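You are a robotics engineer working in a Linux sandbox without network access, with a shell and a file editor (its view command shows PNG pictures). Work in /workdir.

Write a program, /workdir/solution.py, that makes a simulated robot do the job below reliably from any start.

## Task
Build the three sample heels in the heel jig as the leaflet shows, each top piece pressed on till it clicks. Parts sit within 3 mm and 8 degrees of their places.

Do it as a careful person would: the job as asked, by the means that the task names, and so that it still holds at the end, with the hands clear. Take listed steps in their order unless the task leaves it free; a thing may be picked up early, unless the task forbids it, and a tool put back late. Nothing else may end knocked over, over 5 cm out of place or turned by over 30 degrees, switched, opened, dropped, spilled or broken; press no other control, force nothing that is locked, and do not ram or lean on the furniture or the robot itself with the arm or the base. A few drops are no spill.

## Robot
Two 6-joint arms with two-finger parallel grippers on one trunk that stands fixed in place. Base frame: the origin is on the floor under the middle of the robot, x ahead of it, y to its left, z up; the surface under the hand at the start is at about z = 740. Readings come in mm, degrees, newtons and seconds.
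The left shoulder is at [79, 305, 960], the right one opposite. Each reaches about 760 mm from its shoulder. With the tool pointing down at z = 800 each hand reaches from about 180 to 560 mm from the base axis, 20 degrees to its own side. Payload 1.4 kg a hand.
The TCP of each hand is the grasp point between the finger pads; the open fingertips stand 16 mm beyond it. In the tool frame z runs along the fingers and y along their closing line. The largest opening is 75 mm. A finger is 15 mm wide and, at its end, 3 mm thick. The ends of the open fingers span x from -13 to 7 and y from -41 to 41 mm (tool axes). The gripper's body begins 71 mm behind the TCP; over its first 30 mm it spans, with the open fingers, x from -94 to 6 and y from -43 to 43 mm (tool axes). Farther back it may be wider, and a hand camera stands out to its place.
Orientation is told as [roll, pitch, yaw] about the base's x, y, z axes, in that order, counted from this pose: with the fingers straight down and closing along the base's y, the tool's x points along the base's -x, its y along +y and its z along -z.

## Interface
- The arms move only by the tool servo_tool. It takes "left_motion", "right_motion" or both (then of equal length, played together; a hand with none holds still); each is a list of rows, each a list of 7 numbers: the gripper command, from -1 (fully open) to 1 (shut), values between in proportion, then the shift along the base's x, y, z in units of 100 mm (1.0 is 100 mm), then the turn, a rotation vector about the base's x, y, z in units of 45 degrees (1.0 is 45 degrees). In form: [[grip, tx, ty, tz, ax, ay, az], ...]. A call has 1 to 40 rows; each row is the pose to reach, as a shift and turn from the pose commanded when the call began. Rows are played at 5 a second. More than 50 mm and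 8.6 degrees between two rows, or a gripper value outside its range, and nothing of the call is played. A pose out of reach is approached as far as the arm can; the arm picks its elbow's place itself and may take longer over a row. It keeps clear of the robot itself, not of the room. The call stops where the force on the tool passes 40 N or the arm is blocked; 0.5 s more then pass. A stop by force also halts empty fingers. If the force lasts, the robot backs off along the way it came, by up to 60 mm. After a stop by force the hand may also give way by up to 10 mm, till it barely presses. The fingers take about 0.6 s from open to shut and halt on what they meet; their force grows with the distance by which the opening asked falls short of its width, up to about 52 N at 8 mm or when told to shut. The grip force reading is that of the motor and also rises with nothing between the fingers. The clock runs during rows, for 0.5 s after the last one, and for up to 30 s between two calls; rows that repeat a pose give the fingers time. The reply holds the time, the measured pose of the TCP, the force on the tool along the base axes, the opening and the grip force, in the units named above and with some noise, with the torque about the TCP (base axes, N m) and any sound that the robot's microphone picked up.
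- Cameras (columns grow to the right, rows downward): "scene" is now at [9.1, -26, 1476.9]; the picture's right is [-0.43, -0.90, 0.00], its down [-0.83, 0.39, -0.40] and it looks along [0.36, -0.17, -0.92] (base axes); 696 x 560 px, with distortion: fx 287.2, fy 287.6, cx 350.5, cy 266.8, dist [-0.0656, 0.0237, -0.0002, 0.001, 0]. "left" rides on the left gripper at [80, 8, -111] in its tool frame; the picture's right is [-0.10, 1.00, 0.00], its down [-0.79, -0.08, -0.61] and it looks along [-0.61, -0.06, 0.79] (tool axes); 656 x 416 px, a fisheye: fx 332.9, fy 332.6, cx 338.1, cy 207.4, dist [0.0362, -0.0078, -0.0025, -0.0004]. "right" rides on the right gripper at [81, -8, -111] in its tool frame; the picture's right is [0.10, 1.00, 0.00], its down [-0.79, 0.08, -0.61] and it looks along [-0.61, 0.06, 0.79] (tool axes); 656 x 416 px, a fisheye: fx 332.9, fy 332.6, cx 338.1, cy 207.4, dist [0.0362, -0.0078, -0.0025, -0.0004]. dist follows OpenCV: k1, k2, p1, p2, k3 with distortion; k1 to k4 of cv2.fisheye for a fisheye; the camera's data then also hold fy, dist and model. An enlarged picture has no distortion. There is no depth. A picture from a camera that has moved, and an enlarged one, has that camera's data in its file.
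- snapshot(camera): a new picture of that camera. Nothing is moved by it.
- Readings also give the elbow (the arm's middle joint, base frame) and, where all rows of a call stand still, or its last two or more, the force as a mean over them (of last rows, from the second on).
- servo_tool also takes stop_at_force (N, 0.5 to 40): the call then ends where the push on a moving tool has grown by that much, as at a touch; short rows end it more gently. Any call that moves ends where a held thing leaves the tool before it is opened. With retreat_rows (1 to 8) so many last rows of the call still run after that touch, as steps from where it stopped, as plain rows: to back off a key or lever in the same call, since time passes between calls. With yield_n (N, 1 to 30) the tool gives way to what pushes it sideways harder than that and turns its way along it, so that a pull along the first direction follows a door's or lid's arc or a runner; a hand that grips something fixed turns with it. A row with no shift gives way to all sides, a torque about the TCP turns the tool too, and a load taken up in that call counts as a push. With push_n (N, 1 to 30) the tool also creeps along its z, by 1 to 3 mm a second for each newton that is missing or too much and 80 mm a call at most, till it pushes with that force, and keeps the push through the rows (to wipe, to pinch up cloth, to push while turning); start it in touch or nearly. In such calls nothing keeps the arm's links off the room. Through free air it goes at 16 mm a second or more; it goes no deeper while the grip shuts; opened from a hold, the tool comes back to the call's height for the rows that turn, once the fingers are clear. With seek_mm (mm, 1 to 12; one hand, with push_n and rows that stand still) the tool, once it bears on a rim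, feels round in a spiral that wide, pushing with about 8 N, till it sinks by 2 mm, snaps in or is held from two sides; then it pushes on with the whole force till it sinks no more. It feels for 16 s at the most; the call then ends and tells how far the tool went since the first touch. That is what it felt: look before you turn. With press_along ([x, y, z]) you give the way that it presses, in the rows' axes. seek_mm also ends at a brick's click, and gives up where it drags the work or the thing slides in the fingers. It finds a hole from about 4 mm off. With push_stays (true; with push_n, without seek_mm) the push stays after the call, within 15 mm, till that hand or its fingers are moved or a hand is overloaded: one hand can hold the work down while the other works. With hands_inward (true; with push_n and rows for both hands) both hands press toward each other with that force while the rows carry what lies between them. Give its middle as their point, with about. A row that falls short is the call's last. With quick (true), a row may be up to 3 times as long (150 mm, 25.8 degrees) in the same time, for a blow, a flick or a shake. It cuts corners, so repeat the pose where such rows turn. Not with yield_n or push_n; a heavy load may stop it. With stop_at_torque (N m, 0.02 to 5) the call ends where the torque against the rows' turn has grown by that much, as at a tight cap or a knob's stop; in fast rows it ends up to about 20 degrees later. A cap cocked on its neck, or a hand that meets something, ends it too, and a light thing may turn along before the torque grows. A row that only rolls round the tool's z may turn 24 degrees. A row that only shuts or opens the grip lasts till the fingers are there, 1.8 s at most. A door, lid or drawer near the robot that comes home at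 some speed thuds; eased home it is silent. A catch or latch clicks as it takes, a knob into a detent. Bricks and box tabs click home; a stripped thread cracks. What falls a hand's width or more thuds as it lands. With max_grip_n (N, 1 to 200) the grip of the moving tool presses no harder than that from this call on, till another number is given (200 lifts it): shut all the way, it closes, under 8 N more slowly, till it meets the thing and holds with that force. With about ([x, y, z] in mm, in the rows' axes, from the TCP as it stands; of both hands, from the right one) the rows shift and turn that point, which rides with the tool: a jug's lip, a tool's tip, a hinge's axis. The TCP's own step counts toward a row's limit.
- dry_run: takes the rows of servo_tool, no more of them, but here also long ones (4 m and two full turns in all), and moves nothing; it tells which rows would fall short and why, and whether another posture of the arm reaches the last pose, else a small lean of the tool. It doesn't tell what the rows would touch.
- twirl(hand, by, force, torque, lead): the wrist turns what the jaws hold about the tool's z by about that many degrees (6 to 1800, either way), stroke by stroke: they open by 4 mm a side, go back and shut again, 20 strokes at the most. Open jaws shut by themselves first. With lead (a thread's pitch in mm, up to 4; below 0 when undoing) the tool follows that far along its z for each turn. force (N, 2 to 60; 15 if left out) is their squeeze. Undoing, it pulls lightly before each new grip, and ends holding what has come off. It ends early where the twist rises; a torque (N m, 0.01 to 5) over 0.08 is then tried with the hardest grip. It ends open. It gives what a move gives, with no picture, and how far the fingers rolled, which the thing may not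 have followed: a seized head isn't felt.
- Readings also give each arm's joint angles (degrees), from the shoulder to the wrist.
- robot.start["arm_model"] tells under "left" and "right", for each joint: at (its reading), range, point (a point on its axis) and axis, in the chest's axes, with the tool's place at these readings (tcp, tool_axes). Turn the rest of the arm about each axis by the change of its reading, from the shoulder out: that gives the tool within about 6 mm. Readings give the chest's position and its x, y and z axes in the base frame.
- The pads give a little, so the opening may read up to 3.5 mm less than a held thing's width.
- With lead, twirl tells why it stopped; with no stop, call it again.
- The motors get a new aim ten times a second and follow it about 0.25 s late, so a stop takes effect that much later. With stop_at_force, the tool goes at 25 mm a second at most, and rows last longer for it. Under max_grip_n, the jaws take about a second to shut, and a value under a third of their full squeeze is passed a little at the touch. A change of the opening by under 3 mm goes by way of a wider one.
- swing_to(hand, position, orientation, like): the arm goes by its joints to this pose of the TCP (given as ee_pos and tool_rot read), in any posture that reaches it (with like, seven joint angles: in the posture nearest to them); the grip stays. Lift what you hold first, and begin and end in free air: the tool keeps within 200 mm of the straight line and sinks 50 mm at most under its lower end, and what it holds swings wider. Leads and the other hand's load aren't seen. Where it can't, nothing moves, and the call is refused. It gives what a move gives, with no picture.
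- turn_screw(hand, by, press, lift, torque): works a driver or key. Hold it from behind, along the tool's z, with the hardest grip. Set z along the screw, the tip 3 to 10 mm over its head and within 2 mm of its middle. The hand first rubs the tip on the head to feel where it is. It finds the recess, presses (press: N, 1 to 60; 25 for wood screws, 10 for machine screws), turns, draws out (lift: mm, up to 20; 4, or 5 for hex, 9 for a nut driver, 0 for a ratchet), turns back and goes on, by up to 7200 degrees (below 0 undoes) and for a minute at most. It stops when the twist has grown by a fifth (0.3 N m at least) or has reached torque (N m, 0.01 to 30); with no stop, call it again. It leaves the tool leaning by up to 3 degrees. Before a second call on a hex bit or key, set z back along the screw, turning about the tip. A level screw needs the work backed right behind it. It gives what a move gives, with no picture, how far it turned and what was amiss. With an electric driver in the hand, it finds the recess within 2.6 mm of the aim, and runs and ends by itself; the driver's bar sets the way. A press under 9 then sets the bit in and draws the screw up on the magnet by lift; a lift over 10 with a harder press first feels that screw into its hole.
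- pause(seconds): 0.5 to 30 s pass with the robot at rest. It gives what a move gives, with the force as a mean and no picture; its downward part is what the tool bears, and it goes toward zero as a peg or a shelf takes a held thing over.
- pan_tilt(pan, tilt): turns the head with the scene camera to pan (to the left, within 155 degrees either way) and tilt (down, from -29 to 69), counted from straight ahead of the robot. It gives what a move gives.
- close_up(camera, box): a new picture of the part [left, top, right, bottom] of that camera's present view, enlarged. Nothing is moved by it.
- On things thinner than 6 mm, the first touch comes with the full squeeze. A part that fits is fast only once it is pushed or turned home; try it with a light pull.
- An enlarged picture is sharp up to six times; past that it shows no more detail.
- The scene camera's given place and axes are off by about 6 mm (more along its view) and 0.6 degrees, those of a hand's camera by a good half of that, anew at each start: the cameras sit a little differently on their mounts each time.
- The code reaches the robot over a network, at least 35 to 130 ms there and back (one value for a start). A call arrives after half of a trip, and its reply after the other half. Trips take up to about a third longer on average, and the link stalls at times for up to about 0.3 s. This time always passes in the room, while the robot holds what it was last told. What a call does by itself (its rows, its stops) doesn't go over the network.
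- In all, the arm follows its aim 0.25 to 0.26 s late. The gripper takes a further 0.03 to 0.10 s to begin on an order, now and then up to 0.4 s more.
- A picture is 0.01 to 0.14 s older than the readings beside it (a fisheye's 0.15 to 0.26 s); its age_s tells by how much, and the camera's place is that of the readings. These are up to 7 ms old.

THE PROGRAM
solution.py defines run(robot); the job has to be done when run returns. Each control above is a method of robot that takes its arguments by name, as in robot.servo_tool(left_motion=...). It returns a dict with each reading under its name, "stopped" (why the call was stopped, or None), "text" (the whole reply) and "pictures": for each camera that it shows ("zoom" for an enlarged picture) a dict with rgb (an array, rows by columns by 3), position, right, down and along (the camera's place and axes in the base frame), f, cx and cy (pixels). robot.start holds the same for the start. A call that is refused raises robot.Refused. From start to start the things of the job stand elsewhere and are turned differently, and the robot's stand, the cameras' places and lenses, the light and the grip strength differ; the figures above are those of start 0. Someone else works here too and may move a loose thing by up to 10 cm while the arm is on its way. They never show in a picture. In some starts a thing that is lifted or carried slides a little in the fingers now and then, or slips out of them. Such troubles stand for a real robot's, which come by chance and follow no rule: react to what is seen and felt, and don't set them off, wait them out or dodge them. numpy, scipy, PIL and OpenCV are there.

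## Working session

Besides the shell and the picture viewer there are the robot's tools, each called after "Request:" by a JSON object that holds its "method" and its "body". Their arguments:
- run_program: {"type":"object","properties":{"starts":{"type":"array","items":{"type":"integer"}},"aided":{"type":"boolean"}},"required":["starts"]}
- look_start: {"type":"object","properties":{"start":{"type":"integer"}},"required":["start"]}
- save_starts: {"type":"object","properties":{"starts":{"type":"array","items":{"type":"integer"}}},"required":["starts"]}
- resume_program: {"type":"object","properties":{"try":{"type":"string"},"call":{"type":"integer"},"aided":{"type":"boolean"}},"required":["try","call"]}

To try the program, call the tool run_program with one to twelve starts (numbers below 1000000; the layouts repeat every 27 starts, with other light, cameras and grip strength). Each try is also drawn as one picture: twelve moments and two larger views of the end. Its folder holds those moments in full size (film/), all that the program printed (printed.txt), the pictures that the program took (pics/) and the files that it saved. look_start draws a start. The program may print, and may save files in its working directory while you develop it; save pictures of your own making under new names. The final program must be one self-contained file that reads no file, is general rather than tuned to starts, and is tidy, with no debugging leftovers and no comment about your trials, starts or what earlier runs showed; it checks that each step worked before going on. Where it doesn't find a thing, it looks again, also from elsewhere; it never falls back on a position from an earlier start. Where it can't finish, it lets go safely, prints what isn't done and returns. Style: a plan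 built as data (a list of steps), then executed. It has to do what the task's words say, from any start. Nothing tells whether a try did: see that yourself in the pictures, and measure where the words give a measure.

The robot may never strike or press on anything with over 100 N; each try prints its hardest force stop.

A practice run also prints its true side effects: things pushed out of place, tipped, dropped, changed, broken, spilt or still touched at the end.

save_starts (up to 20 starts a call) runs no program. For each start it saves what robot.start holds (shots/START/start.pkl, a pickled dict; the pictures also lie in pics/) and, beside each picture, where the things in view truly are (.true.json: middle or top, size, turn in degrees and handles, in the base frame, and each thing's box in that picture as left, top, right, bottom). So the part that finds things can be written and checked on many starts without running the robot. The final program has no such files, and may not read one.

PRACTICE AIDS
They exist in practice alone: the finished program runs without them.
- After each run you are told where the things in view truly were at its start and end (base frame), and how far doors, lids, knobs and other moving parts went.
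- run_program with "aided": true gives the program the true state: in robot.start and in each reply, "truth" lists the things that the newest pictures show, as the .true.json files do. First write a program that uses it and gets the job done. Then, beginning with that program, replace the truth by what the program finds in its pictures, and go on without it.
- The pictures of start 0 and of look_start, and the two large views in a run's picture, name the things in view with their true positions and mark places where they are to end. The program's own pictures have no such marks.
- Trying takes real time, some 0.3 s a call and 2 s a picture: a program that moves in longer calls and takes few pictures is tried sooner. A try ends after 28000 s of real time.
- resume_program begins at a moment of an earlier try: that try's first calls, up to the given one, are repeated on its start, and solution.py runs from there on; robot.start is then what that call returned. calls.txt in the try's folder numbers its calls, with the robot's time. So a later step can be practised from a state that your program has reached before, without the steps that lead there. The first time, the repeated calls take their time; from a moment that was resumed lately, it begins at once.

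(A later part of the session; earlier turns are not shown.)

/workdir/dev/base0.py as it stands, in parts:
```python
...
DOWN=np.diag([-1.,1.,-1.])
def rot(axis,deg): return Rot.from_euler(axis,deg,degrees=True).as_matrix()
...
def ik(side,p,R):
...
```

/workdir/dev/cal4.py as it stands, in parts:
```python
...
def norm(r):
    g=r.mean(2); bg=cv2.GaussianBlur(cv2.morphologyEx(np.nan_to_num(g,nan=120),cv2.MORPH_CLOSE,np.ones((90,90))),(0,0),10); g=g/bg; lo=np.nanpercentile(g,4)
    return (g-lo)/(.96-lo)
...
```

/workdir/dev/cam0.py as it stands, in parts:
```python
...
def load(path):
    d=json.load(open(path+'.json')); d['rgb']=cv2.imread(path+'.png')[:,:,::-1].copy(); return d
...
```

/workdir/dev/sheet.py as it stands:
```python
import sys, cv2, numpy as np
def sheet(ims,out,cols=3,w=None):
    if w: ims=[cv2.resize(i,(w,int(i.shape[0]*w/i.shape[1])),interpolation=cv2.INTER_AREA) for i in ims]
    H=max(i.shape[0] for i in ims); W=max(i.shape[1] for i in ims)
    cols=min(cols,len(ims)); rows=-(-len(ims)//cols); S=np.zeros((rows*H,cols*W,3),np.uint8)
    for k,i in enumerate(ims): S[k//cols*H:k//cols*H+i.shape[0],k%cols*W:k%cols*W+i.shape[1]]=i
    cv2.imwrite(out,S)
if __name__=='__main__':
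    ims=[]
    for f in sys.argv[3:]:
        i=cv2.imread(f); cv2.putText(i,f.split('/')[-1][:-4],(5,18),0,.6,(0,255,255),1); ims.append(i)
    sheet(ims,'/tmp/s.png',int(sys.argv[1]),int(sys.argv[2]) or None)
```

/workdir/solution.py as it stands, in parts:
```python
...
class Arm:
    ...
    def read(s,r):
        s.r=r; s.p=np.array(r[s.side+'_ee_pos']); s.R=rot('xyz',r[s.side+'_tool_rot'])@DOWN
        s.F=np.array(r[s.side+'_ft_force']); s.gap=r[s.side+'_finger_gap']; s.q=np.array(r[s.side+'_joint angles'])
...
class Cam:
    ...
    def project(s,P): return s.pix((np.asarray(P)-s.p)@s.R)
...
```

View /workdir/start0/pics/000_scene.png

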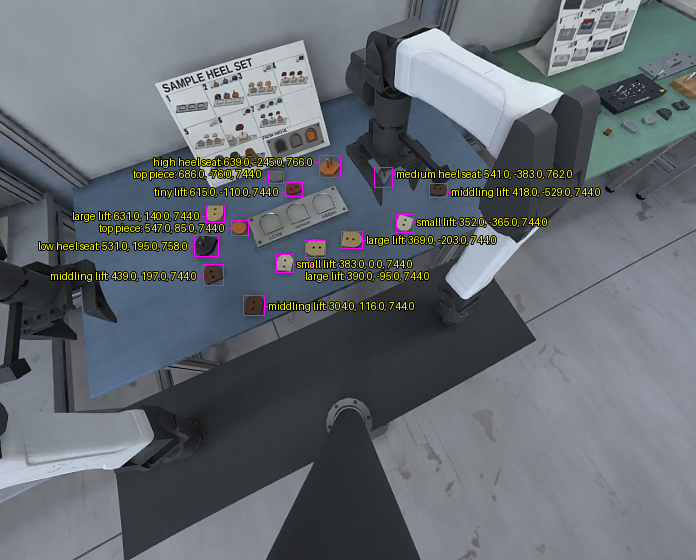

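```bash
cd /workdir; for i in 4 6 7 8; do echo "--- cal$i"; cat dev/cal$i.py; done; ls runs/006_start0/pics | head -100 | tr '\n' ' '; ls /tmp/*.pkl; ls shots/1 shots/1/pics; python3 -c "
import json;d=json.load(open('shots/1/pics/000_scene.true.json'));print(str(d)[:1500])"
```

```text
--- cal4
from cal0 import *
V,par=pickle.load(open('/tmp/jig.pkl','rb'))
L=pickle.load(open('/workdir/runs/006_start0/log.pkl','rb'))
for v in V: v['t']=v['t']+v['R'][:,2]*par['H']   # origin on plate top
def rect(v,x0,x1,y0,y1,z,k):
    xs=np.arange(x1,x0,-1/k); ys=np.arange(y1,y0,-1/k)
    P=np.stack([*np.meshgrid(xs,ys,indexing='ij'),np.full((len(xs),len(ys)),z)],-1)
    uv=v['cam'].pix(P@v['R'].T+v['t']).astype(np.float32)
    return cv2.remap(v['cam'].img.astype(np.float32),uv[...,0],uv[...,1],cv2.INTER_CUBIC,borderValue=(np.nan,)*3)
def contours(g,x1,y1,k):
    cs,_=cv2.findContours((g<.5).astype(np.uint8),cv2.RETR_LIST,cv2.CHAIN_APPROX_NONE); gs=cv2.GaussianBlur(g,(0,0),1)
    return [c[:,0] for c in cs if len(c)>10*k]
def norm(r):
    g=r.mean(2); bg=cv2.GaussianBlur(cv2.morphologyEx(np.nan_to_num(g,nan=120),cv2.MORPH_CLOSE,np.ones((90,90))),(0,0),10); g=g/bg; lo=np.nanpercentile(g,4)
    return (g-lo)/(.96-lo)
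k=16
g=norm(rect(V[-2],-49,-30,-110,110,0,k))
def pts(g,n=12):
    P=[];D=[]
    for c in contours(g,-30,110,k):
        c=c.astype(float); d=np.roll(c,-5,0)-np.roll(c,5,0); a=np.linalg.norm(d,axis=1)
        d1=np.roll(c,-8,0)-c; d2=c-np.roll(c,8,0); ok=((d1*d2).sum(1)>.93*np.linalg.norm(d1,axis=1)*np.linalg.norm(d2,axis=1))&(np.arange(len(c))%n==0)
        P.append(np.c_[-30-c[:,1]/k,110-c[:,0]/k,0*a][ok]); D.append(np.c_[-d[:,1]/a,-d[:,0]/a,0*a][ok])
    return np.vstack(P),np.vstack(D)
LP,LD=pts(g)
par=dict(X=51,Y=143,sx=41.3,sy=133,sr=4.5,sh=2.2,ls=1,lx=1,lo=0)
def model(key,p,eye):
    X,Y=p['X'],p['Y']; P=LP*[p['lx'],p['ls'],1]+[p['lo'],0,0]
    o=[(P,LD,np.ones(len(LP),bool),np.ones(len(LP))*.6)]
    for a,b,n,vis in[([X,-Y+3,0],[X,Y-3,0],70,True),([X-3,Y,0],[-X+3,Y,0],30,eye[1]<Y-10),([X-3,-Y,0],[-X+3,-Y,0],30,eye[1]>-Y+10)]:
        P,D=line(a,b,n); o.append((P,D,np.full(n,vis),np.ones(n)))
    return o
ref=V[-2]
for v in V[:-2]:
    l=L[v['i']]; Q=ex([-3,3,2.7] if l[0]=='right' else [-1,.3,-1]).T; c=v['cam']
    w=mk(l[4],'jig',Q,c.p+Q@(np.array([516,-88,748])-c.p)); v.update(w); coarse(v,model,par)
bundle(V,model,par,[],[20,15,10,8,6,4,3,2,1.5])
for it in range(2):
    R=[norm(rect(v,-49,-30,-110,110,0,k)) for v in V if v['i'] in (21,25,26,29,30,32,33,55,61,24) and np.median(abs(v['off'][v['w']>0]))<.5]
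    g=np.nanmedian(R,0).astype(np.float32); LP,LD=pts(g)
    bundle(V,model,par,['X'],[2,1.5,1.5])
print(par)
for v in V: print(v['i'],rv(v['R'].T@v['cam'].R.T),np.median(abs(v['off'][v['w']>0])).round(2), v['cam'].p+v['cam'].R@v['t'])
pickle.dump((V,par,g),open('/tmp/jig2.pkl','wb'))
ims=[np.nan_to_num(rect(v,-62,58,yy-60,yy+60,0,5))[:,:,::-1].clip(0,255).astype(np.uint8).copy() for v,yy in [(V[2],-84),(V[7],-84),(V[11],84),(V[10],84),(V[4],0),(V[6],0)]]
for im in ims:
    for a in range(-60,61,10):
        for b in range(-50,61,10): cv2.circle(im,((60-a)*5,(58+b)*5),1,(0,0,255) if a==0 or b==0 else (0,255,255),-1)
sheet(ims,'/tmp/s.png',3)
--- cal6
from cal0 import *
V,par,g=pickle.load(open('/tmp/jig2.pkl','rb')); k=16; s=1.012
g=np.nan_to_num(g,nan=1); g=cv2.GaussianBlur(g,(0,0),1.5)
up=4; G=cv2.resize(g,None,fx=up,fy=up,interpolation=cv2.INTER_CUBIC)
cs,_=cv2.findContours((G<.5).astype(np.uint8),cv2.RETR_LIST,cv2.CHAIN_APPROX_NONE)
im=cv2.cvtColor((np.clip(g,0,1)*255).astype(np.uint8),cv2.COLOR_GRAY2BGR); segs=[]
for c in cs:
    if len(c)<600: continue
    ap=cv2.approxPolyDP(c,.25*k*up,True)[:,0]; c=c[:,0]; idx=[np.flatnonzero((c==a).all(1))[0] for a in ap]
    for i,j in zip(idx,np.roll(idx,-1)):
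        pts=(np.roll(c,-i,0)[:(j-i)%len(c)]+.5)/up-.5
        if len(pts)<2: continue
        Ln=np.linalg.norm(pts[0]-pts[-1])/k
        if Ln<3: continue
        m=int(len(pts)*.55/Ln); q=pts[m:-m]; mu=q.mean(0); u,sv,vt=np.linalg.svd(q-mu,full_matrices=False)
        if sv[1]/np.sqrt(len(q))/k>.035: continue
        a,b=[mu+((p-mu)@vt[0])*vt[0] for p in(q[0],q[-1])]
        cv2.arrowedLine(im,tuple(a.astype(int).tolist()),tuple(b.astype(int).tolist()),(0,0,255),2)
        segs.append([(-30-a[1]/k)*s,(110-a[0]/k)*s,(-30-b[1]/k)*s,(110-b[0]/k)*s])
segs=np.array(sorted(segs,key=lambda r:-(r[1]+r[3])))
print(len(segs)); print(', '.join('(%.2f, %.2f, %.2f, %.2f)'%tuple(r) for r in segs))
cv2.imwrite('/tmp/s.png',np.vstack([im[:,:900],im[:,1310:2210],im[:,-900:]]))
--- cal7
exec(open('cal2.py').read().split("free='b bt")[0].replace("V=[]\nfor i,l","par.update(b=.16,bt=1.1,b0=.06,bp=.1,bp0=.1,ch=1.2,hs=14.05,hl=7.62,ht=8.83,dL=3.14,dW=3.61,dh=.72)\nV=[]\nfor i,l"))
from base0 import ik,fk
bundle(V,model,par,[],[4,3,2,1.5])
JV,jp,g=pickle.load(open('/tmp/jig2.pkl','rb'))
for side in('right','left'):
    O=[]
    for v in V+JV[:-2]:
        l=L[v['i']]
        if l[0]!=side or np.median(abs(v['off'][v['w']>0]))>.3: continue
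        c=v['cam']; f=L[34]; c0=Cam(f[4]); R0=rot('xyz',f[3]['right_tool_rot'])@DOWN; mR=R0.T@c0.R; mp=R0.T@(c0.p-f[3]['right_ee_pos'])
        if side=='left':
            d=pickle.load(open('/workdir/shots/0/start.pkl','rb')); c0=Cam(d['pictures']['left']); R0=rot('xyz',d['left_tool_rot'])@DOWN; mR=R0.T@c0.R; mp=R0.T@(c0.p-d['left_ee_pos'])
        R=c.R@mR.T; p=c.p-R@mp
        if l[1]=='jig': Rw=np.eye(3); tw=np.array([514.,-89.5,746]); t=v['t']*1.012
        else: T=l[2]; Rw=rot('z',T['yaw']+90); tw=np.array([*T['centre'][:2],740])-Rw[:,0]*T['size'][1]/2; t=v['t']
        O.append((ik(side,p,R),R.T@(c.p-p),R.T@c.R,v['R'],t,Rw,tw,l[1]))
    def res(x,pr=True):
        out=[]
        for q,cp,cR,Ro,to,Rw,tw,n in O:
            p,R=fk(side,q+x[:6]); pc=p+R@(cp+x[6:9]); Rc=R@cR
            out.append(np.r_[pc+Rc@to-tw,3*rv(Rc@Ro@Rw.T)])
        return np.r_[np.concatenate(out),x[:6]/3,x[6:9]/3] if pr else np.array(out)
    x=least_squares(res,np.zeros(9)).x; print(side,x); print((res(x,False)/[1,1,1,3,3,3]).round(1))
    print('tcp err',[ (fk(side,o[0]+x[:6])[0]-fk(side,o[0])[0]).round().tolist() for o in O[::3]])
--- cal8
from cal0 import *
L=pickle.load(open('/workdir/runs/006_start0/log.pkl','rb'))
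par=dict(xf=-7,xk=-19.5,zk=2.5,dk=0,xu=-36,du=0,t0=2.5,t1=6.5,x1=6,z1=-6,t2=24,x2=10.5,d1=0,d2=0,cx=0,cy=0,cz=2.4)
def L1(a,b,n,trim=.12): 
    a,b=np.array(a,float),np.array(b,float); P,D=line(a+trim*(b-a),b-trim*(b-a),n); return (P,D,np.full(n,True),np.ones(n))
def model(g,p,eye):
    o=[]
    for s in(-1,1):
        q=lambda x,y,z:np.array([x,s*(g/2+y),z])-[p['cx'],p['cy'],p['cz']]
        a=[L1(q(4,0,16),q(p['xf'],0,16),8),L1(q(p['xf'],0,16),q(p['xk'],p['dk'],p['zk']),10),L1(q(p['xk'],p['dk'],p['zk']),q(p['xu'],p['du'],-24),14)]
        if s*eye[1]+8>g/2: a=[(x[0],x[1],~x[2],x[3]) for x in a]
        o+=a+[L1(q(4,p['t0'],16),q(p['x1'],p['t1'],p['z1']),12),L1(q(p['x1'],p['t1'],p['z1']),q(p['x2'],p['t2'],-40),14)]
    return o
V=[]
for i in range(34,45,2):
    l=L[i]; r=l[3]; p=np.array(r['right_ee_pos']); R=rot('xyz',r['right_tool_rot'])@DOWN
    v=mk(l[4],l[2],R,p); V.append(v)
R0=V[0]['R']; t0=np.mean([v['t'] for v in V],0)
from scipy.spatial.transform import Rotation as Rot
R0=Rot.from_matrix([v['R'] for v in V]).mean().as_matrix()
print('mount',-t0@R0,R0)
free=[k for k in par if k not in('d1','d2')]
for sig in(12,8,6,4,3,2,2,1.5):
    D=[]
    for v in V:
        eye=-t0@R0; P,T,vis,w=cat(model(v['key'],par,eye)); uv,n=normals(v['cam'],P@R0.T+t0,T@R0.T); off,g=search(v['img'],uv,n,int(3*sig),sig)
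        v.update(uv=uv,n=n,tg=uv+off[:,None]*n,w=vis*np.sqrt(g/(g+4)),off=off,vis=vis)
    x0=np.array([par[k] for k in free],float)
    def res(x):
        p=dict(par,**dict(zip(free,x)))
        return np.r_[np.concatenate([((v['cam'].pix(cat(model(v['key'],p,eye))[0]@R0.T+t0)-v['tg'])*v['n']).sum(1)*v['w'] for v in V]),(x-x0)*.3]
    par.update(zip(free,least_squares(res,x0,loss='cauchy',f_scale=sig/2).x))
print({k:round(float(v),2) for k,v in par.items()})
sheet([draw(V[i])[180:] for i in(0,2,5)],'/tmp/s.png',3)
000_left.json 000_left.png 000_right.json 000_right.png 000_scene.json 000_scene.png 004_right.json 004_right.png 005_zoom.json 005_zoom.png 010_right.json 010_right.png 011_zoom.json 011_zoom.png 012_zoom.json 012_zoom.png 017_right.json 017_right.png 018_zoom.json 018_zoom.png 023_right.json 023_right.png 024_zoom.json 024_zoom.png 029_right.json 029_right.png 030_zoom.json 030_zoom.png 035_right.json 035_right.png 039_right.json 039_right.png 040_zoom.json 040_zoom.png 041_zoom.json 041_zoom.png 046_right.json 046_right.png 047_zoom.json 047_zoom.png 048_zoom.json 048_zoom.png 049_zoom.json 049_zoom.png 054_right.json 054_right.png 055_zoom.json 055_zoom.png 056_zoom.json 056_zoom.png 061_right.json 061_right.png 062_zoom.json 062_zoom.png 063_zoom.json 063_zoom.png 064_zoom.json 064_zoom.png 065_zoom.json 065_zoom.png 070_right.json 070_right.png 071_zoom.json 071_zoom.png 072_zoom.json 072_zoom.png 073_zoom.json 073_zoom.png 078_right.json 078_right.png 079_zoom.json 079_zoom.png 080_zoom.json 080_zoom.png 083_zoom.json 083_zoom.png 084_right.json 084_right.png 087_zoom.json 087_zoom.png 088_right.json 088_right.png 090_zoom.json 090_zoom.png 091_right.json 091_right.png 093_zoom.json 093_zoom.png 094_right.json 094_right.png 097_zoom.json 097_zoom.png 098_right.json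 098_right.png 100_zoom.json 100_zoom.png 101_right.json 101_right.png 106_left.json 106_left.png /tmp/jig.pkl
/tmp/jig2.pkl
shots/1:
pics
start.pkl

shots/1/pics:
000_left.json
000_left.png
000_left.true.json
000_right.json
000_right.png
000_right.true.json
000_scene.json
000_scene.png
000_scene.true.json
{'time_s': 0.0, 'things': [{'name': 'low heel seat', 'centre': [634.0, 84.0, 758.0], 'size': [56.0, 60.0, 36.0], 'yaw': -7.0, 'tilt': 0, 'foot_top_z': [740.0, 776.0], 'box': [376, 244, 396, 262]}, {'name': 'large lift', 'centre': [647.0, 538.0, 744.0], 'size': [52.0, 57.0, 8.0], 'yaw': -56.0, 'tilt': 0, 'foot_top_z': [740.0, 748.0], 'box': [254, 216, 270, 228]}, {'name': 'middling lift', 'centre': [627.0, 300.0, 744.0], 'size': [49.0, 54.0, 8.0], 'yaw': -5.0, 'tilt': 0, 'foot_top_z': [740.0, 748.0]}, {'name': 'medium heel seat', 'centre': [369.0, 221.0, 762.0], 'size': [56.0, 60.0, 44.0], 'yaw': -157.0, 'tilt': 0, 'foot_top_z': [740.0, 784.0], 'box': [305, 300, 327, 321]}, {'name': 'large lift', 'centre': [535.0, -107.0, 744.0], 'size': [52.0, 57.0, 8.0], 'yaw': 134.0, 'tilt': 0, 'foot_top_z': [740.0, 748.0], 'box': [427, 286, 446, 302]}, {'name': 'middling lift', 'centre': [652.0, 394.0, 744.0], 'size': [49.0, 54.0, 8.0], 'yaw': -113.0, 'tilt': 0, 'foot_top_z': [740.0, 748.0]}, {'name': 'small lift', 'centre': [435.0, 319.0, 744.0], 'size': [45.0, 51.0, 8.0], 'yaw': -46.0, 'tilt': 0, 'foot_top_z': [740.0, 748.0], 'box': [286, 276, 303, 293]}, {'name': 'high heel seat', 'centre': [302.0, -178.0, 766.0], 'size': [56.0, 60.0, 52.0], 'yaw': -5.0, 'tilt': 0, 'foot_top_z': [740.0, 792.0], 'box': [443, 362, 470, 390]}, {'name': 'large lift', 'centre': [342.0, 322.0, 744.0], 'size': [52.0, 57.0, 8.0], 'yaw': 115.0, 'tilt': 0, 'foot_top_z': [740.0, 748.0], 'box': [271, 299, 290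, 319]
```

```bash
cd /workdir; P=runs/006_start0/pics; python3 dev/sheet.py 3 560 $P/005_zoom.png $P/047_zoom.png $P/055_zoom.png $P/062_zoom.png $P/063_zoom.png $P/083_zoom.png; cp /tmp/s.png /tmp/s1.png; python3 dev/sheet.py 3 0 $P/004_right.png $P/046_right.png $P/061_right.png $P/054_right.png $P/070_right.png $P/091_right.png; cat dev/cal2.py
```

```text
exec(open('cal1.py').read().split("V=[]")[0])
par.update(sp=18,hs=15,bt=1.2,b=.3,b0=.5,ch=1,bp=.3,bp0=.3)
K=dict(seat=0,large=1,middling=2,small=3,tiny=4,t42=4,t38=5)
par.update(dL=3.1,dW=3.6,dh=.7,h0=15,L0=60)
def model(key,p,eye):
    k='seat' if key in('low','medium','high') else key; n=K[k]; top=k[1] in '34'
    h=p['hs'] if k=='seat' else p['ht'] if top else p['hl']; W=56-p['dW']*n
    o=prism(*outline(p['L0']-p['dL']*n,W,1.5,.5*W),0,h,p['bt'] if k=='seat' else p['bp'] if top else p['b'],eye,0,p['b0'] if k=='seat' else p['bp0'] if top else p['b'])
    for i in(0,1):
        c=np.array([p['h0']-p['dh']*n+i*p['sp'],0])
        if k=='seat': o+=pin(c,p['pr'],h,p['z_'+key],eye,p['ch'])
        elif not top: o.append(circle(c,p['hr'],h))
    return o
V=[]
for i,l in enumerate(L):
    t=l[2]
    if not isinstance(t,dict): continue
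    key=t['name'].split()[0]
    if key=='top': key='t%d'%t['size'][0]
    Rw=rot('z',t['yaw']+90); tw=np.array([*t['centre'][:2],740])-Rw[:,0]*t['size'][1]/2
    Q=ex([-3,3,2.7] if l[0]=='right' else [-1,.3,-1]).T
    v=mk(l[4],key,Q@Rw,tw); v['i']=i; coarse(v,model,par); V.append(v)
bundle(V,model,par,[],[8,6,4])
free='b bt b0 bp bp0 hr pr ch hs hl ht dL dW dh h0 L0 z_low z_medium z_high'.split()
bundle(V,model,par,free,[4,3,2,2,1.5,1.5,1.5],{'ch':(1,1),'z_low':(36,.01),'z_medium':(44,.01),'z_high':(52,.01)})
print({k:round(float(par[k]),2) for k in free})
print([(v['key'],np.median(abs(v['off'][v['w']>0])).round(2).item()) for v in V])
```

View /tmp/s1.png

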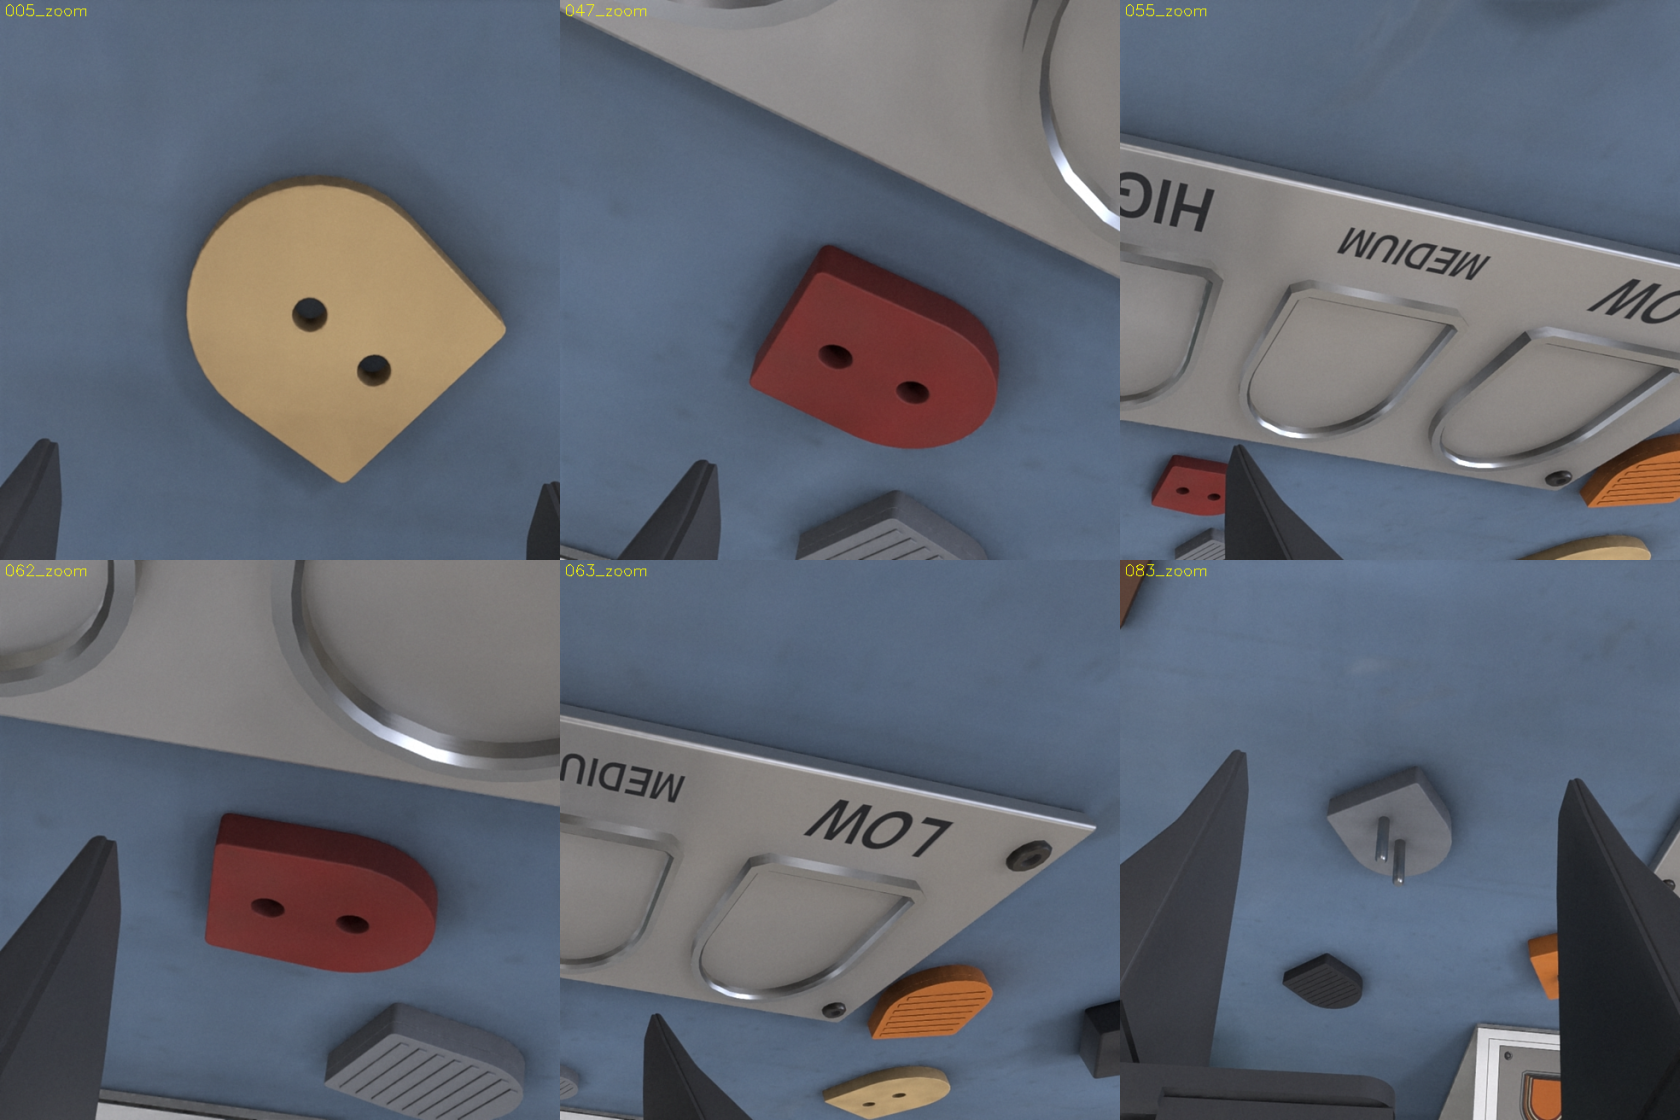

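View /tmp/s.png

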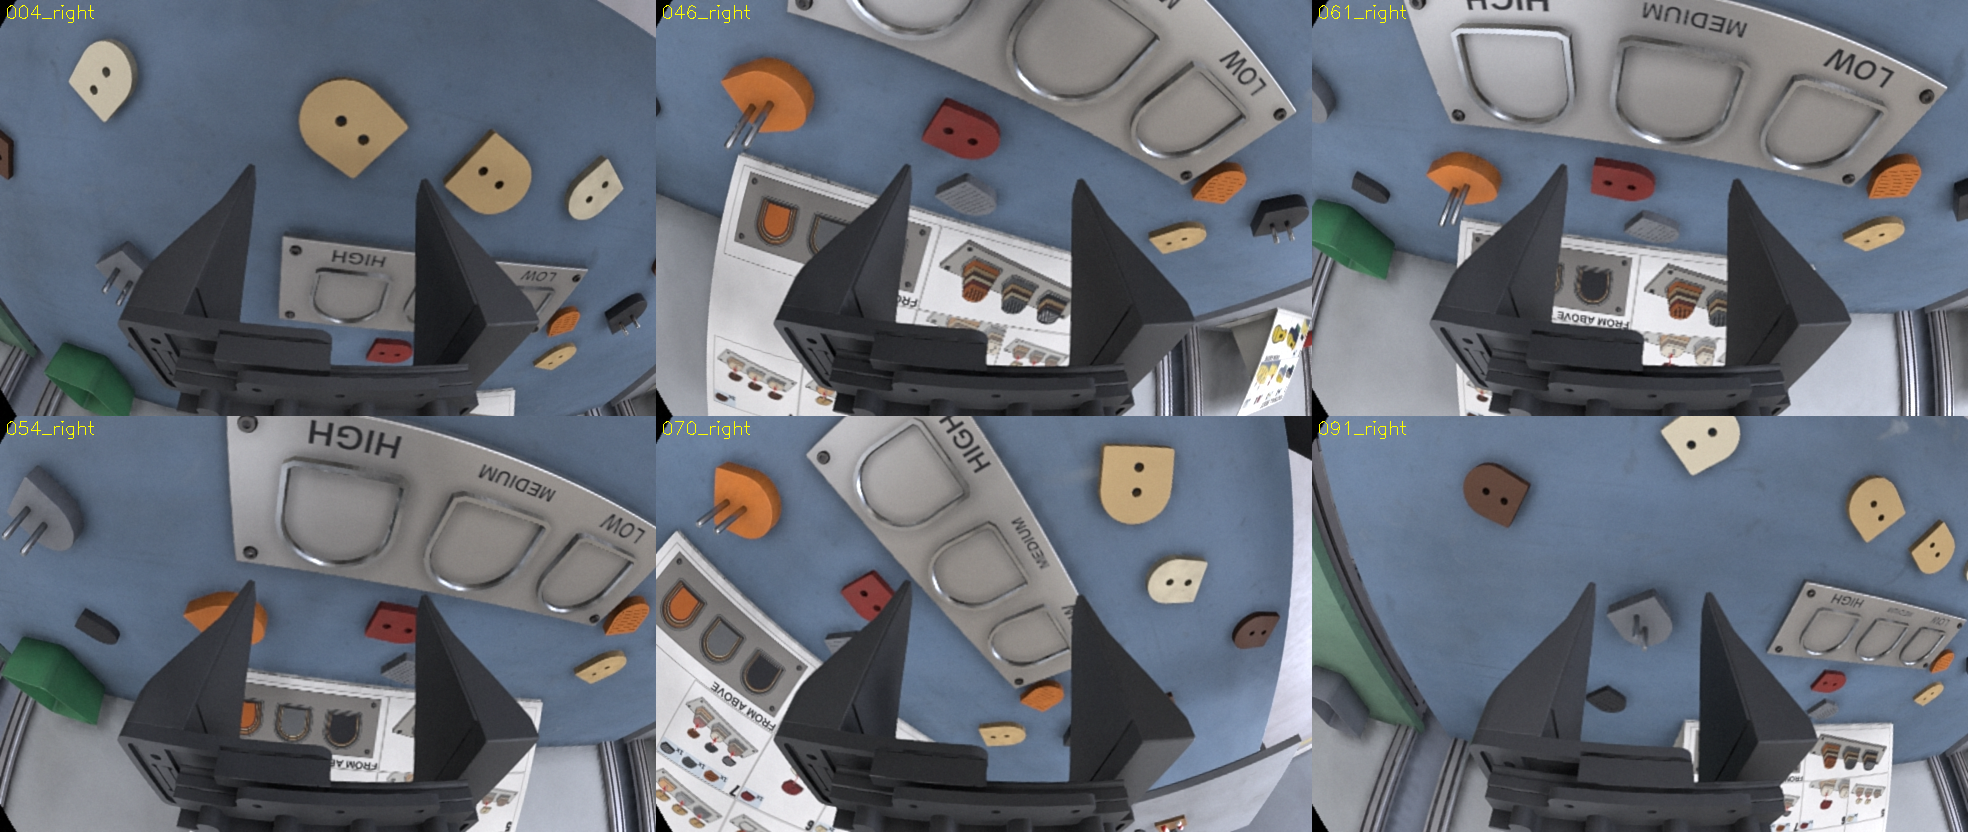

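```bash
cd /workdir/dev; cat > stat1.py <<'E'
from base0 import *
import json,glob
D=[]
for s in range(20):
    d=pickle.load(open(f'../shots/{s}/start.pkl','rb'))
    T={}
    for c in('scene','left','right'):
        for t in json.load(open(f'../shots/{s}/pics/000_{c}.true.json'))['things']: T[tuple(t['centre'])]=t
    q=ik('left',np.array(d['left_ee_pos']),rot('xyz',d['left_tool_rot'])@DOWN)
    dist=sorted(int(min(np.hypot(t['centre'][0]-60,abs(t['centre'][1])-300),999)) for t in T.values())
    print(s,len(T),d['chest position'],np.abs(q-np.array(d['left_joint angles'])[:6]).max().round(2),dist[-5:],d['left_ee_pos'],d['right_ee_pos'])
print(d['arm_model']['left']); print({k:(v if k!='rgb' else 0) for k,v in d['pictures']['left'].items()}); print(d.keys())
E
python3 stat1.py
```

```text
0 15 [-0.1, 0.0, 960.2] 89.03 [581, 586, 592, 652, 664] [307.9, 378.3, 954.8] [295.8, -261.2, 1015.2]
1 15 [-0.0, 0.1, 959.9] 103.85 [567, 599, 613, 633, 633] [323.0, 228.6, 956.5] [314.2, -110.2, 957.1]
2 15 [-0.0, -0.0, 960.1] 90.07 [463, 533, 589, 599, 630] [293.7, 412.6, 954.7] [312.0, -241.7, 1022.3]
3 15 [-0.1, 0.0, 959.8] 89.04 [430, 514, 517, 549, 617] [315.4, 347.3, 952.5] [249.3, -367.2, 956.2]
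4 15 [0.0, -0.1, 960.1] 83.65 [507, 548, 585, 604, 689] [293.3, 413.6, 983.4] [272.2, -576.6, 958.5]
5 15 [-0.0, 0.0, 960.0] 131.65 [535, 538, 553, 554, 588] [261.1, 79.5, 1007.8] [316.6, -533.3, 956.9]
6 15 [-0.2, 0.1, 960.0] 133.04 [454, 461, 554, 559, 604] [265.0, 66.6, 1003.8] [281.9, -178.1, 1009.2]
7 15 [0.1, 0.0, 960.0] 88.92 [492, 519, 544, 550, 598] [314.1, 354.8, 952.8] [299.4, -294.2, 983.5]
8 15 [0.0, -0.0, 960.0] 114.16 [492, 532, 551, 593, 614] [282.6, 177.0, 996.0] [259.6, -80.6, 1000.0]
9 15 [-0.0, 0.1, 959.9] 89.89 [558, 561, 569, 620, 668] [294.2, 411.5, 954.6] [315.9, -230.9, 982.1]
10 15 [0.1, 0.2, 960.0] 80.17 [466, 482, 546, 599, 614] [280.0, 434.8, 1003.0] [276.0, -187.6, 1017.1]
11 15 [0.1, -0.1, 959.9] 88.98 [528, 541, 579, 591, 626] [306.3, 382.9, 955.5] [308.1, -245.6, 1030.1]
12 15 [0.2, 0.1, 960.1] 124.67 [458, 462, 494, 533, 589] [322.7, 91.6, 957.4] [295.2, -154.5, 1020.3]
13 15 [-0.1, -0.0, 959.9] 89.13 [481, 531, 596, 598, 645] [306.0, 388.7, 954.5] [291.3, -265.2, 1019.8]
14 15 [-0.2, 0.0, 959.9] 90.59 [474, 498, 567, 593, 628] [276.0, 444.8, 953.2] [305.0, -135.5, 957.3]
15 15 [-0.0, -0.0, 959.9] 90.14 [412, 418, 461, 514, 540] [277.0, 443.0, 955.8] [298.4, -148.8, 991.2]
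16 15 [0.1, 0.1, 959.9] 89.8 [496, 539, 557, 592, 617] [294.8, 406.6, 955.5] [325.8, -222.1, 979.6]
17 15 [-0.2, 0.2, 960.0] 81.75 [512, 585, 586, 633, 661] [281.6, 434.3, 995.4] [379.2, -197.5, 957.6]
18 15 [-0.1, -0.0, 960.1] 90.33 [557, 580, 620, 621, 655] [288.8, 421.5, 954.9] [305.3, -249.8, 1023.7]
19 16 [-0.0, 0.1, 960.0] 84.94 [506, 521, 529, 560, 723] [269.9, 458.2, 980.1] [346.9, -186.3, 956.7]
{'at': [-31.55, 5.6, 0.0, 98.75, 75.4, 90.69, -31.5], 'range': [[-148.0, 173.0], [-88.0, 118.0], [0.0, 0.0], [2.0, 175.0], [-88.0, 88.0], [2.0, 178.0], [-118.0, 118.0]], 'point': [[60.0, 300.0, -40.9], [77.1, 310.4, 0.0], [77.1, 310.4, 0.0], [99.0, 323.9, 262.7], [313.9, 455.9, 260.1], [347.9, 476.8, 186.3], [314.1, 456.6, 150.8]], 'axis': [[0.0, 0.0, -1.0], [-0.5233, 0.8521, 0.0], [0.0, 0.0, 0.0], [-0.5233, 0.8521, 0.0], [-0.5233, 0.8521, 0.0], [0.8521, 0.5233, 0.0044], [0.0026, -0.0126, 0.9999]], 'slides': [False, False, False, False, False, False, False], 'tcp': [269.8, 458.2, 20.0], 'tool_axes': [[-1.0, -0.0009, 0.0026], [-0.0009, 0.9999, 0.0126], [-0.0026, 0.0126, -0.9999]]}
{'position': array([ 189.5,  464.7, 1090.7]), 'right': array([0.1 , 1.  , 0.01]), 'down': array([ 0.79, -0.08,  0.61]), 'along': array([ 0.61, -0.05, -0.79]), 'f': 332.9, 'cx': 338.1, 'cy': 207.4, 'fy': 332.6, 'dist': array([ 0.04, -0.01, -0.  , -0.  ]), 'model': 'fisheye', 'age_s': 0.191, 'rgb': 0}
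dict_keys(['stopped', 'text', 't', 'left_ee_pos', 'left_tool_rot', 'left_ft_force', 'left_wrist_torque', 'left_finger_gap', 'left_grip_force', 'left_joint angles', 'left_elbow', 'right_ee_pos', 'right_tool_rot', 'right_ft_force', 'right_wrist_torque', 'right_finger_gap', 'right_grip_force', 'right_joint angles', 'right_elbow', 'chest position', 'chest axes', 'head pan, tilt', 'pictures', 'arm_model'])
```

```bash
cd /workdir/dev; python3 - <<'E'
import json
for c in('scene','left','right'):
    for t in json.load(open(f'../shots/19/pics/000_{c}.true.json'))['things']:
        if c=='scene': print(t['name'],t['centre'],t['size'])
E
python3 cal6.py; python3 cal2.py | head -1; cat cal1.py | head -8
```

```text
low heel seat [347.0, 302.0, 758.0] [56.0, 60.0, 36.0]
large lift [234.0, 506.0, 744.0] [52.0, 57.0, 8.0]
middling lift [234.0, 291.0, 744.0] [49.0, 54.0, 8.0]
medium heel seat [448.0, -298.0, 762.0] [56.0, 60.0, 44.0]
large lift [253.0, -295.0, 744.0] [52.0, 57.0, 8.0]
middling lift [365.0, 422.0, 744.0] [49.0, 54.0, 8.0]
small lift [309.0, 92.0, 744.0] [45.0, 51.0, 8.0]
high heel seat [581.0, -277.0, 766.0] [56.0, 60.0, 52.0]
large lift [537.0, 6.0, 744.0] [52.0, 57.0, 8.0]
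middling lift [226.0, -106.0, 744.0] [49.0, 54.0, 8.0]
small lift [366.0, -178.0, 744.0] [45.0, 51.0, 8.0]
tiny lift [485.0, 326.0, 744.0] [42.0, 48.0, 8.0]
top piece [561.0, -128.0, 744.0] [45.0, 51.0, 9.0]
top piece [304.0, 15.0, 744.0] [42.0, 48.0, 9.0]
top piece [555.0, 191.0, 744.0] [38.0, 44.0, 9.0]
leaflet [726.0, 17.0, 873.0] [420.0, 193.0, 265.0]
68
(-35.30, 104.46, -45.97, 104.48), (-44.03, 102.31, -35.55, 102.28), (-46.63, 103.88, -46.62, 96.42), (-44.80, 96.53, -44.78, 101.71), (-35.40, 81.32, -46.02, 78.58), (-43.54, 77.26, -35.48, 79.02), (-35.39, 74.89, -43.50, 76.68), (-45.88, 75.52, -38.21, 73.73), (-38.16, 73.20, -45.86, 71.38), (-42.88, 70.23, -35.46, 71.91), (-35.60, 67.88, -43.38, 69.57), (-45.95, 68.29, -35.35, 65.52), (-37.47, 22.60, -43.82, 22.60), (-43.65, 21.38, -39.44, 21.33), (-39.35, 20.85, -43.65, 19.43), (-41.70, 19.00, -37.50, 20.33), (-37.54, 16.98, -41.63, 18.32), (-43.68, 17.92, -39.34, 16.52), (-39.37, 16.04, -43.70, 15.99), (-43.78, 14.75, -37.39, 14.73), (-37.44, 13.05, -43.76, 13.06), (-36.77, 7.65, -36.78, 12.39), (-44.47, 12.47, -44.48, 7.42), (-39.96, 8.15, -39.96, 10.89), (-37.96, 11.03, -37.95, 7.80), (-41.13, 10.84, -41.15, 7.85), (-43.30, 7.53, -43.30, 10.68), (-37.40, 5.21, -43.76, 5.21), (-42.76, 3.76, -38.75, 3.75), (-44.47, 4.63, -44.49, 2.19), (-36.80, 1.56, -36.78, 4.51), (-37.64, -2.98, -43.67, -2.98), (-43.59, -4.43, -37.70, -4.43), (-37.45, -6.27, -41.34, -6.24), (-41.99, -7.70, -37.58, -7.69), (-37.55, -11.52, -41.44, -11.52), (-41.74, -12.97, -37.45, -12.98), (-37.48, -14.52, -43.84, -14.53), (-43.65, -15.78, -39.14, -15.76), (-39.08, -16.21, -43.70, -17.67), (-41.88, -18.20, -37.48, -16.79), (-37.48, -20.12, -41.86, -18.74), (-43.73, -19.23, -39.16, -20.67), (-39.27, -21.12, -43.71, -21.10), (-43.84, -22.37, -37.44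, -22.37), (-35.35, -64.73, -46.01, -64.73), (-45.97, -67.05, -42.12, -67.07), (-38.72, -67.07, -35.49, -67.07), (-41.48, -67.75, -41.48, -71.50), (-39.62, -71.80, -39.62, -68.03), (-35.48, -72.48, -38.97, -72.47), (-42.39, -72.48, -45.96, -72.50), (-46.07, -74.75, -35.46, -74.76), (-35.55, -77.27, -46.15, -77.27), (-45.91, -79.62, -35.27, -79.62), (-38.51, -81.89, -40.45, -81.67), (-42.57, -84.24, -40.34, -83.95), (-44.90, -89.07, -44.99, -86.99), (-40.44, -92.61, -40.44, -88.83), (-44.17, -93.24, -41.06, -93.24), (-35.41, -95.68, -46.04, -95.69), (-46.01, -98.04, -42.39, -98.04), (-39.00, -98.05, -35.44, -98.05), (-39.60, -102.55, -39.60, -98.76), (-41.48, -98.93, -41.47, -102.76), (-35.41, -103.42, -38.75, -103.42), (-42.12, -103.44, -45.91, -103.43), (-46.05, -105.74, -35.36, -105.76)
{'b': 0.16, 'bt': 1.13, 'b0': 0.06, 'bp': 0.06, 'bp0': 0.13, 'hr': 3.52, 'pr': 2.99, 'ch': 1.27, 'hs': 14.09, 'hl': 7.62, 'ht': 8.83, 'dL': 3.16, 'dW': 3.62, 'dh': 0.73, 'h0': 15.08, 'L0': 60.07, 'z_low': 36.0, 'z_medium': 44.0, 'z_high': 52.0}
from cal0 import *
L=pickle.load(open('/workdir/runs/006_start0/log.pkl','rb'))
par=dict(tap=1.2,ar=.5,b=.6,bt=.6,hr=3.5,sp=16,pr=3,ch=1,hs=14,hl=8,ht=8.5,draft=0,z_low=36,z_medium=44,z_high=52)
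dims=dict(seat=(60,56),large=(56.9,52.4),middling=(53.8,48.8),small=(50.7,45.2),tiny=(47.6,41.6),t42=(47.6,41.6),t38=(44.5,38))
for k,(l,w) in dims.items(): par['L'+k]=l; par['W'+k]=w; par['h'+k]=17; par['tap'+k]=w*.025
def model(key,p,eye):
    k='seat' if key in('low','medium','high') else key
    h=p['hs'] if k=='seat' else p['ht'] if k[1] in '34' else p['hl']
```

```bash
mkdir -p /workdir/dev/src; cd /workdir/dev; cat > src/10_base.py <<'E'
"""Builds the three sample heels in the heel jig, as the leaflet shows.

The head camera finds the jig and the parts. The hand cameras then steer every grasp and every
insertion: a model of the edges in view is fitted to each picture, which tells where the hand truly
is. A part that cannot go into the jig in one grasp is first put down, turned, on a free spot.

Lengths are in mm and angles in degrees. A pose is a 4 x 4 matrix.
"""
from collections import namedtuple
from dataclasses import dataclass, field

import cv2
import numpy as np
from scipy.spatial import ConvexHull
from scipy.spatial.transform import Rotation
import os, pickle, time  #dev
np.set_printoptions(precision=2, suppress=True, linewidth=200)  #dev

TABLE = 740.0
PLATE = TABLE + 6.0
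SIDES = ('left', 'right')


class Trouble(Exception):
    """A step did not work; it may be tried again."""


# ---------------------------------------------------------------------------------------- poses

def pose(shift=(0, 0, 0), turn=(0, 0, 0)):
    """The pose with this shift and this rotation vector."""
    matrix = np.eye(4)
    matrix[:3, :3] = cv2.Rodrigues(np.radians(np.array(turn, float)))[0]
    matrix[:3, 3] = shift
    return matrix


def lying(x, y, yaw, z=0.0):
    return pose((x, y, z), (0, 0, yaw))


def raised(matrix, height):
    return pose((0, 0, height)) @ matrix


def inverse(matrix):
    return np.linalg.inv(matrix)


def moved(matrix, points):
    return np.asarray(points) @ matrix[:3, :3].T + matrix[:3, 3]


def turn_of(matrix):
    return np.degrees(Rotation.from_matrix(matrix[:3, :3]).as_rotvec())


def yaw_of(matrix):
    return np.degrees(np.arctan2(matrix[1, 0], matrix[0, 0]))


def tilt_of(matrix):
    return np.degrees(np.arccos(np.clip(matrix[2, 2], -1, 1)))


def length(vectors):
    return np.linalg.norm(vectors, axis=-1)


def unit(vectors):
    return vectors / (length(vectors)[..., None] + 1e-12)


FINGERS_DOWN = np.diag([-1.0, 1.0, -1.0, 1.0])


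def hand_pose(position, yaw, lean):
    """A hand with its closing line level and its fingers leaning forward from straight down."""
    return pose(position, (0, 0, yaw)) @ pose(turn=(0, -lean, 0)) @ FINGERS_DOWN


# ----------------------------------------------------------------------------------- kinematics

ARM_FOOT = {'left': np.array([60.0, 300.0, 960.0]), 'right': np.array([60.0, -300.0, 960.0])}
SHOULDER, UPPER_ARM, FOREARM, WRIST = 20.0, 264.0, 252.2, 74.0
FLANGE_TO_TCP = np.array([44.0, 0.0, 166.3])
JOINTS_LOW = np.array([-125.0, -80.0, 16.0, -74.0, -88.0, -118.0])
JOINTS_HIGH = np.array([125.0, 115.0, 160.0, 101.8, 88.0, 118.0])


def joints_for(side, hands):
    """The six joint angles for each hand pose; out of reach, the elbow's angle is zero."""
    axes = hands[..., :3, :3]
    wrist = hands[..., :3, 3] - axes @ FLANGE_TO_TCP - ARM_FOOT[side]
    azimuth = np.arctan2(wrist[..., 1], wrist[..., 0])
    outward = np.stack([np.cos(azimuth), np.sin(azimuth), 0 * azimuth], -1)
    across = np.cross([0, 0, 1.0], outward)
    sideways = (axes[..., 2] * across).sum(-1)
    link = unit(axes[..., 2] - sideways[..., None] * across)
    knuckle = wrist - WRIST * link
    out, up = (knuckle * outward).sum(-1) - SHOULDER, knuckle[..., 2]
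    span = np.hypot(out, up)
    first = np.arccos(np.clip((UPPER_ARM**2 + span**2 - FOREARM**2) / (2 * UPPER_ARM * span), -1, 1))
    second = np.arccos(np.clip((FOREARM**2 + span**2 - UPPER_ARM**2) / (2 * FOREARM * span), -1, 1))
    rise = np.arctan2(up, out)
    dip = np.arctan2(link[..., 2], (link * outward).sum(-1))
    hinge = np.cross(link, across)
    spin = np.arctan2((axes[..., 1] * hinge).sum(-1), -(axes[..., 0] * hinge).sum(-1))
    return np.degrees(np.stack([azimuth, np.pi / 2 - rise - first, first + second, rise - second - dip,
                                np.arcsin(np.clip(sideways, -1, 1)), spin], -1))


def hand_at(side, joints):
    chain = pose(ARM_FOOT[side], (0, 0, joints[0])) @ pose((SHOULDER, 0, 0), (0, joints[1], 0))
    chain = chain @ pose((0, 0, UPPER_ARM), (0, joints[2], 0)) @ pose((0, 0, FOREARM), (0, joints[3], 0))
    chain = chain @ pose((0, 0, WRIST), (-joints[4], 0, 0)) @ pose(turn=(0, 0, joints[5]))
    return chain @ pose(FLANGE_TO_TCP)


def joint_room(joints):
    """How far the joint nearest to its limit is from it."""
    return np.minimum(joints - JOINTS_LOW, JOINTS_HIGH - joints).min(-1)
E
cat > build.py <<'E'
import sys, glob, re, os
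os.chdir(os.path.dirname(os.path.abspath(__file__)))
def build(final=False, extra=None, upto='99'):
    out=[]
    for f in sorted(glob.glob('src/*.py')):
        if os.path.basename(f)[:2]>upto: continue
        t=open(f).read()
        if final:
            t=re.sub(r'(?ms)^ *#dev\{.*?#dev\}\n','',t)
            t=''.join(l for l in t.splitlines(True) if not l.rstrip().endswith('#dev'))
        out.append(t.strip('\n')+'\n')
    if extra: out.append(open(extra).read())
    return re.sub(r'\n{4,}','\n\n\n','\n\n'.join(out))
if __name__=='__main__':
    a=sys.argv[1:]
    t=build(final='final' in a, extra=next((x for x in a if x.endswith('.py')),None))
    open('lib.py','w').write(build())
    if 'lib' not in a: open('../solution.py','w').write(t)
    compile(t,'solution.py','exec'); print(len(t.splitlines()),'lines')
E
cat > x_survey.py <<'E'
def run(robot):
    log={'start':robot.start}
    for side,s in(('left',1),('right',-1)):
        T=hand_pose((150,s*520,900),s*60,0)
        r=robot.swing_to(hand=side,position=[150,s*520,900],orientation=[0,0,s*60])
        print(r['t'],r[side+'_ee_pos'],r[side+'_tool_rot'],r['stopped'])
    r=robot.pan_tilt(pan=0,tilt=58)
    r=robot.snapshot(camera='scene'); d=r['pictures']['scene']; log['raw']=d
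    import sys; sys.path.insert(0,'/workdir/dev')
    from cam0 import Cam
    c=Cam(d); log['zooms']=[]
    for x0,x1 in((150,480),(420,830)):
        for y0,y1 in((-700,-190),(-260,260),(190,700)):
            uv=c.project(np.array([[x,y,z] for x in(x0,x1) for y in(y0,y1) for z in (740,)],float))
            b=[*uv.min(0),*uv.max(0)]; b=[int(np.clip(v,0,m)) for v,m in zip(b,(696,560,696,560))]
            log['zooms'].append(robot.close_up(camera='scene',box=b)['pictures']['zoom'])
    pickle.dump(log,open('log.pkl','wb'))
E
python3 build.py x_survey.py
```

```text
141 lines
```

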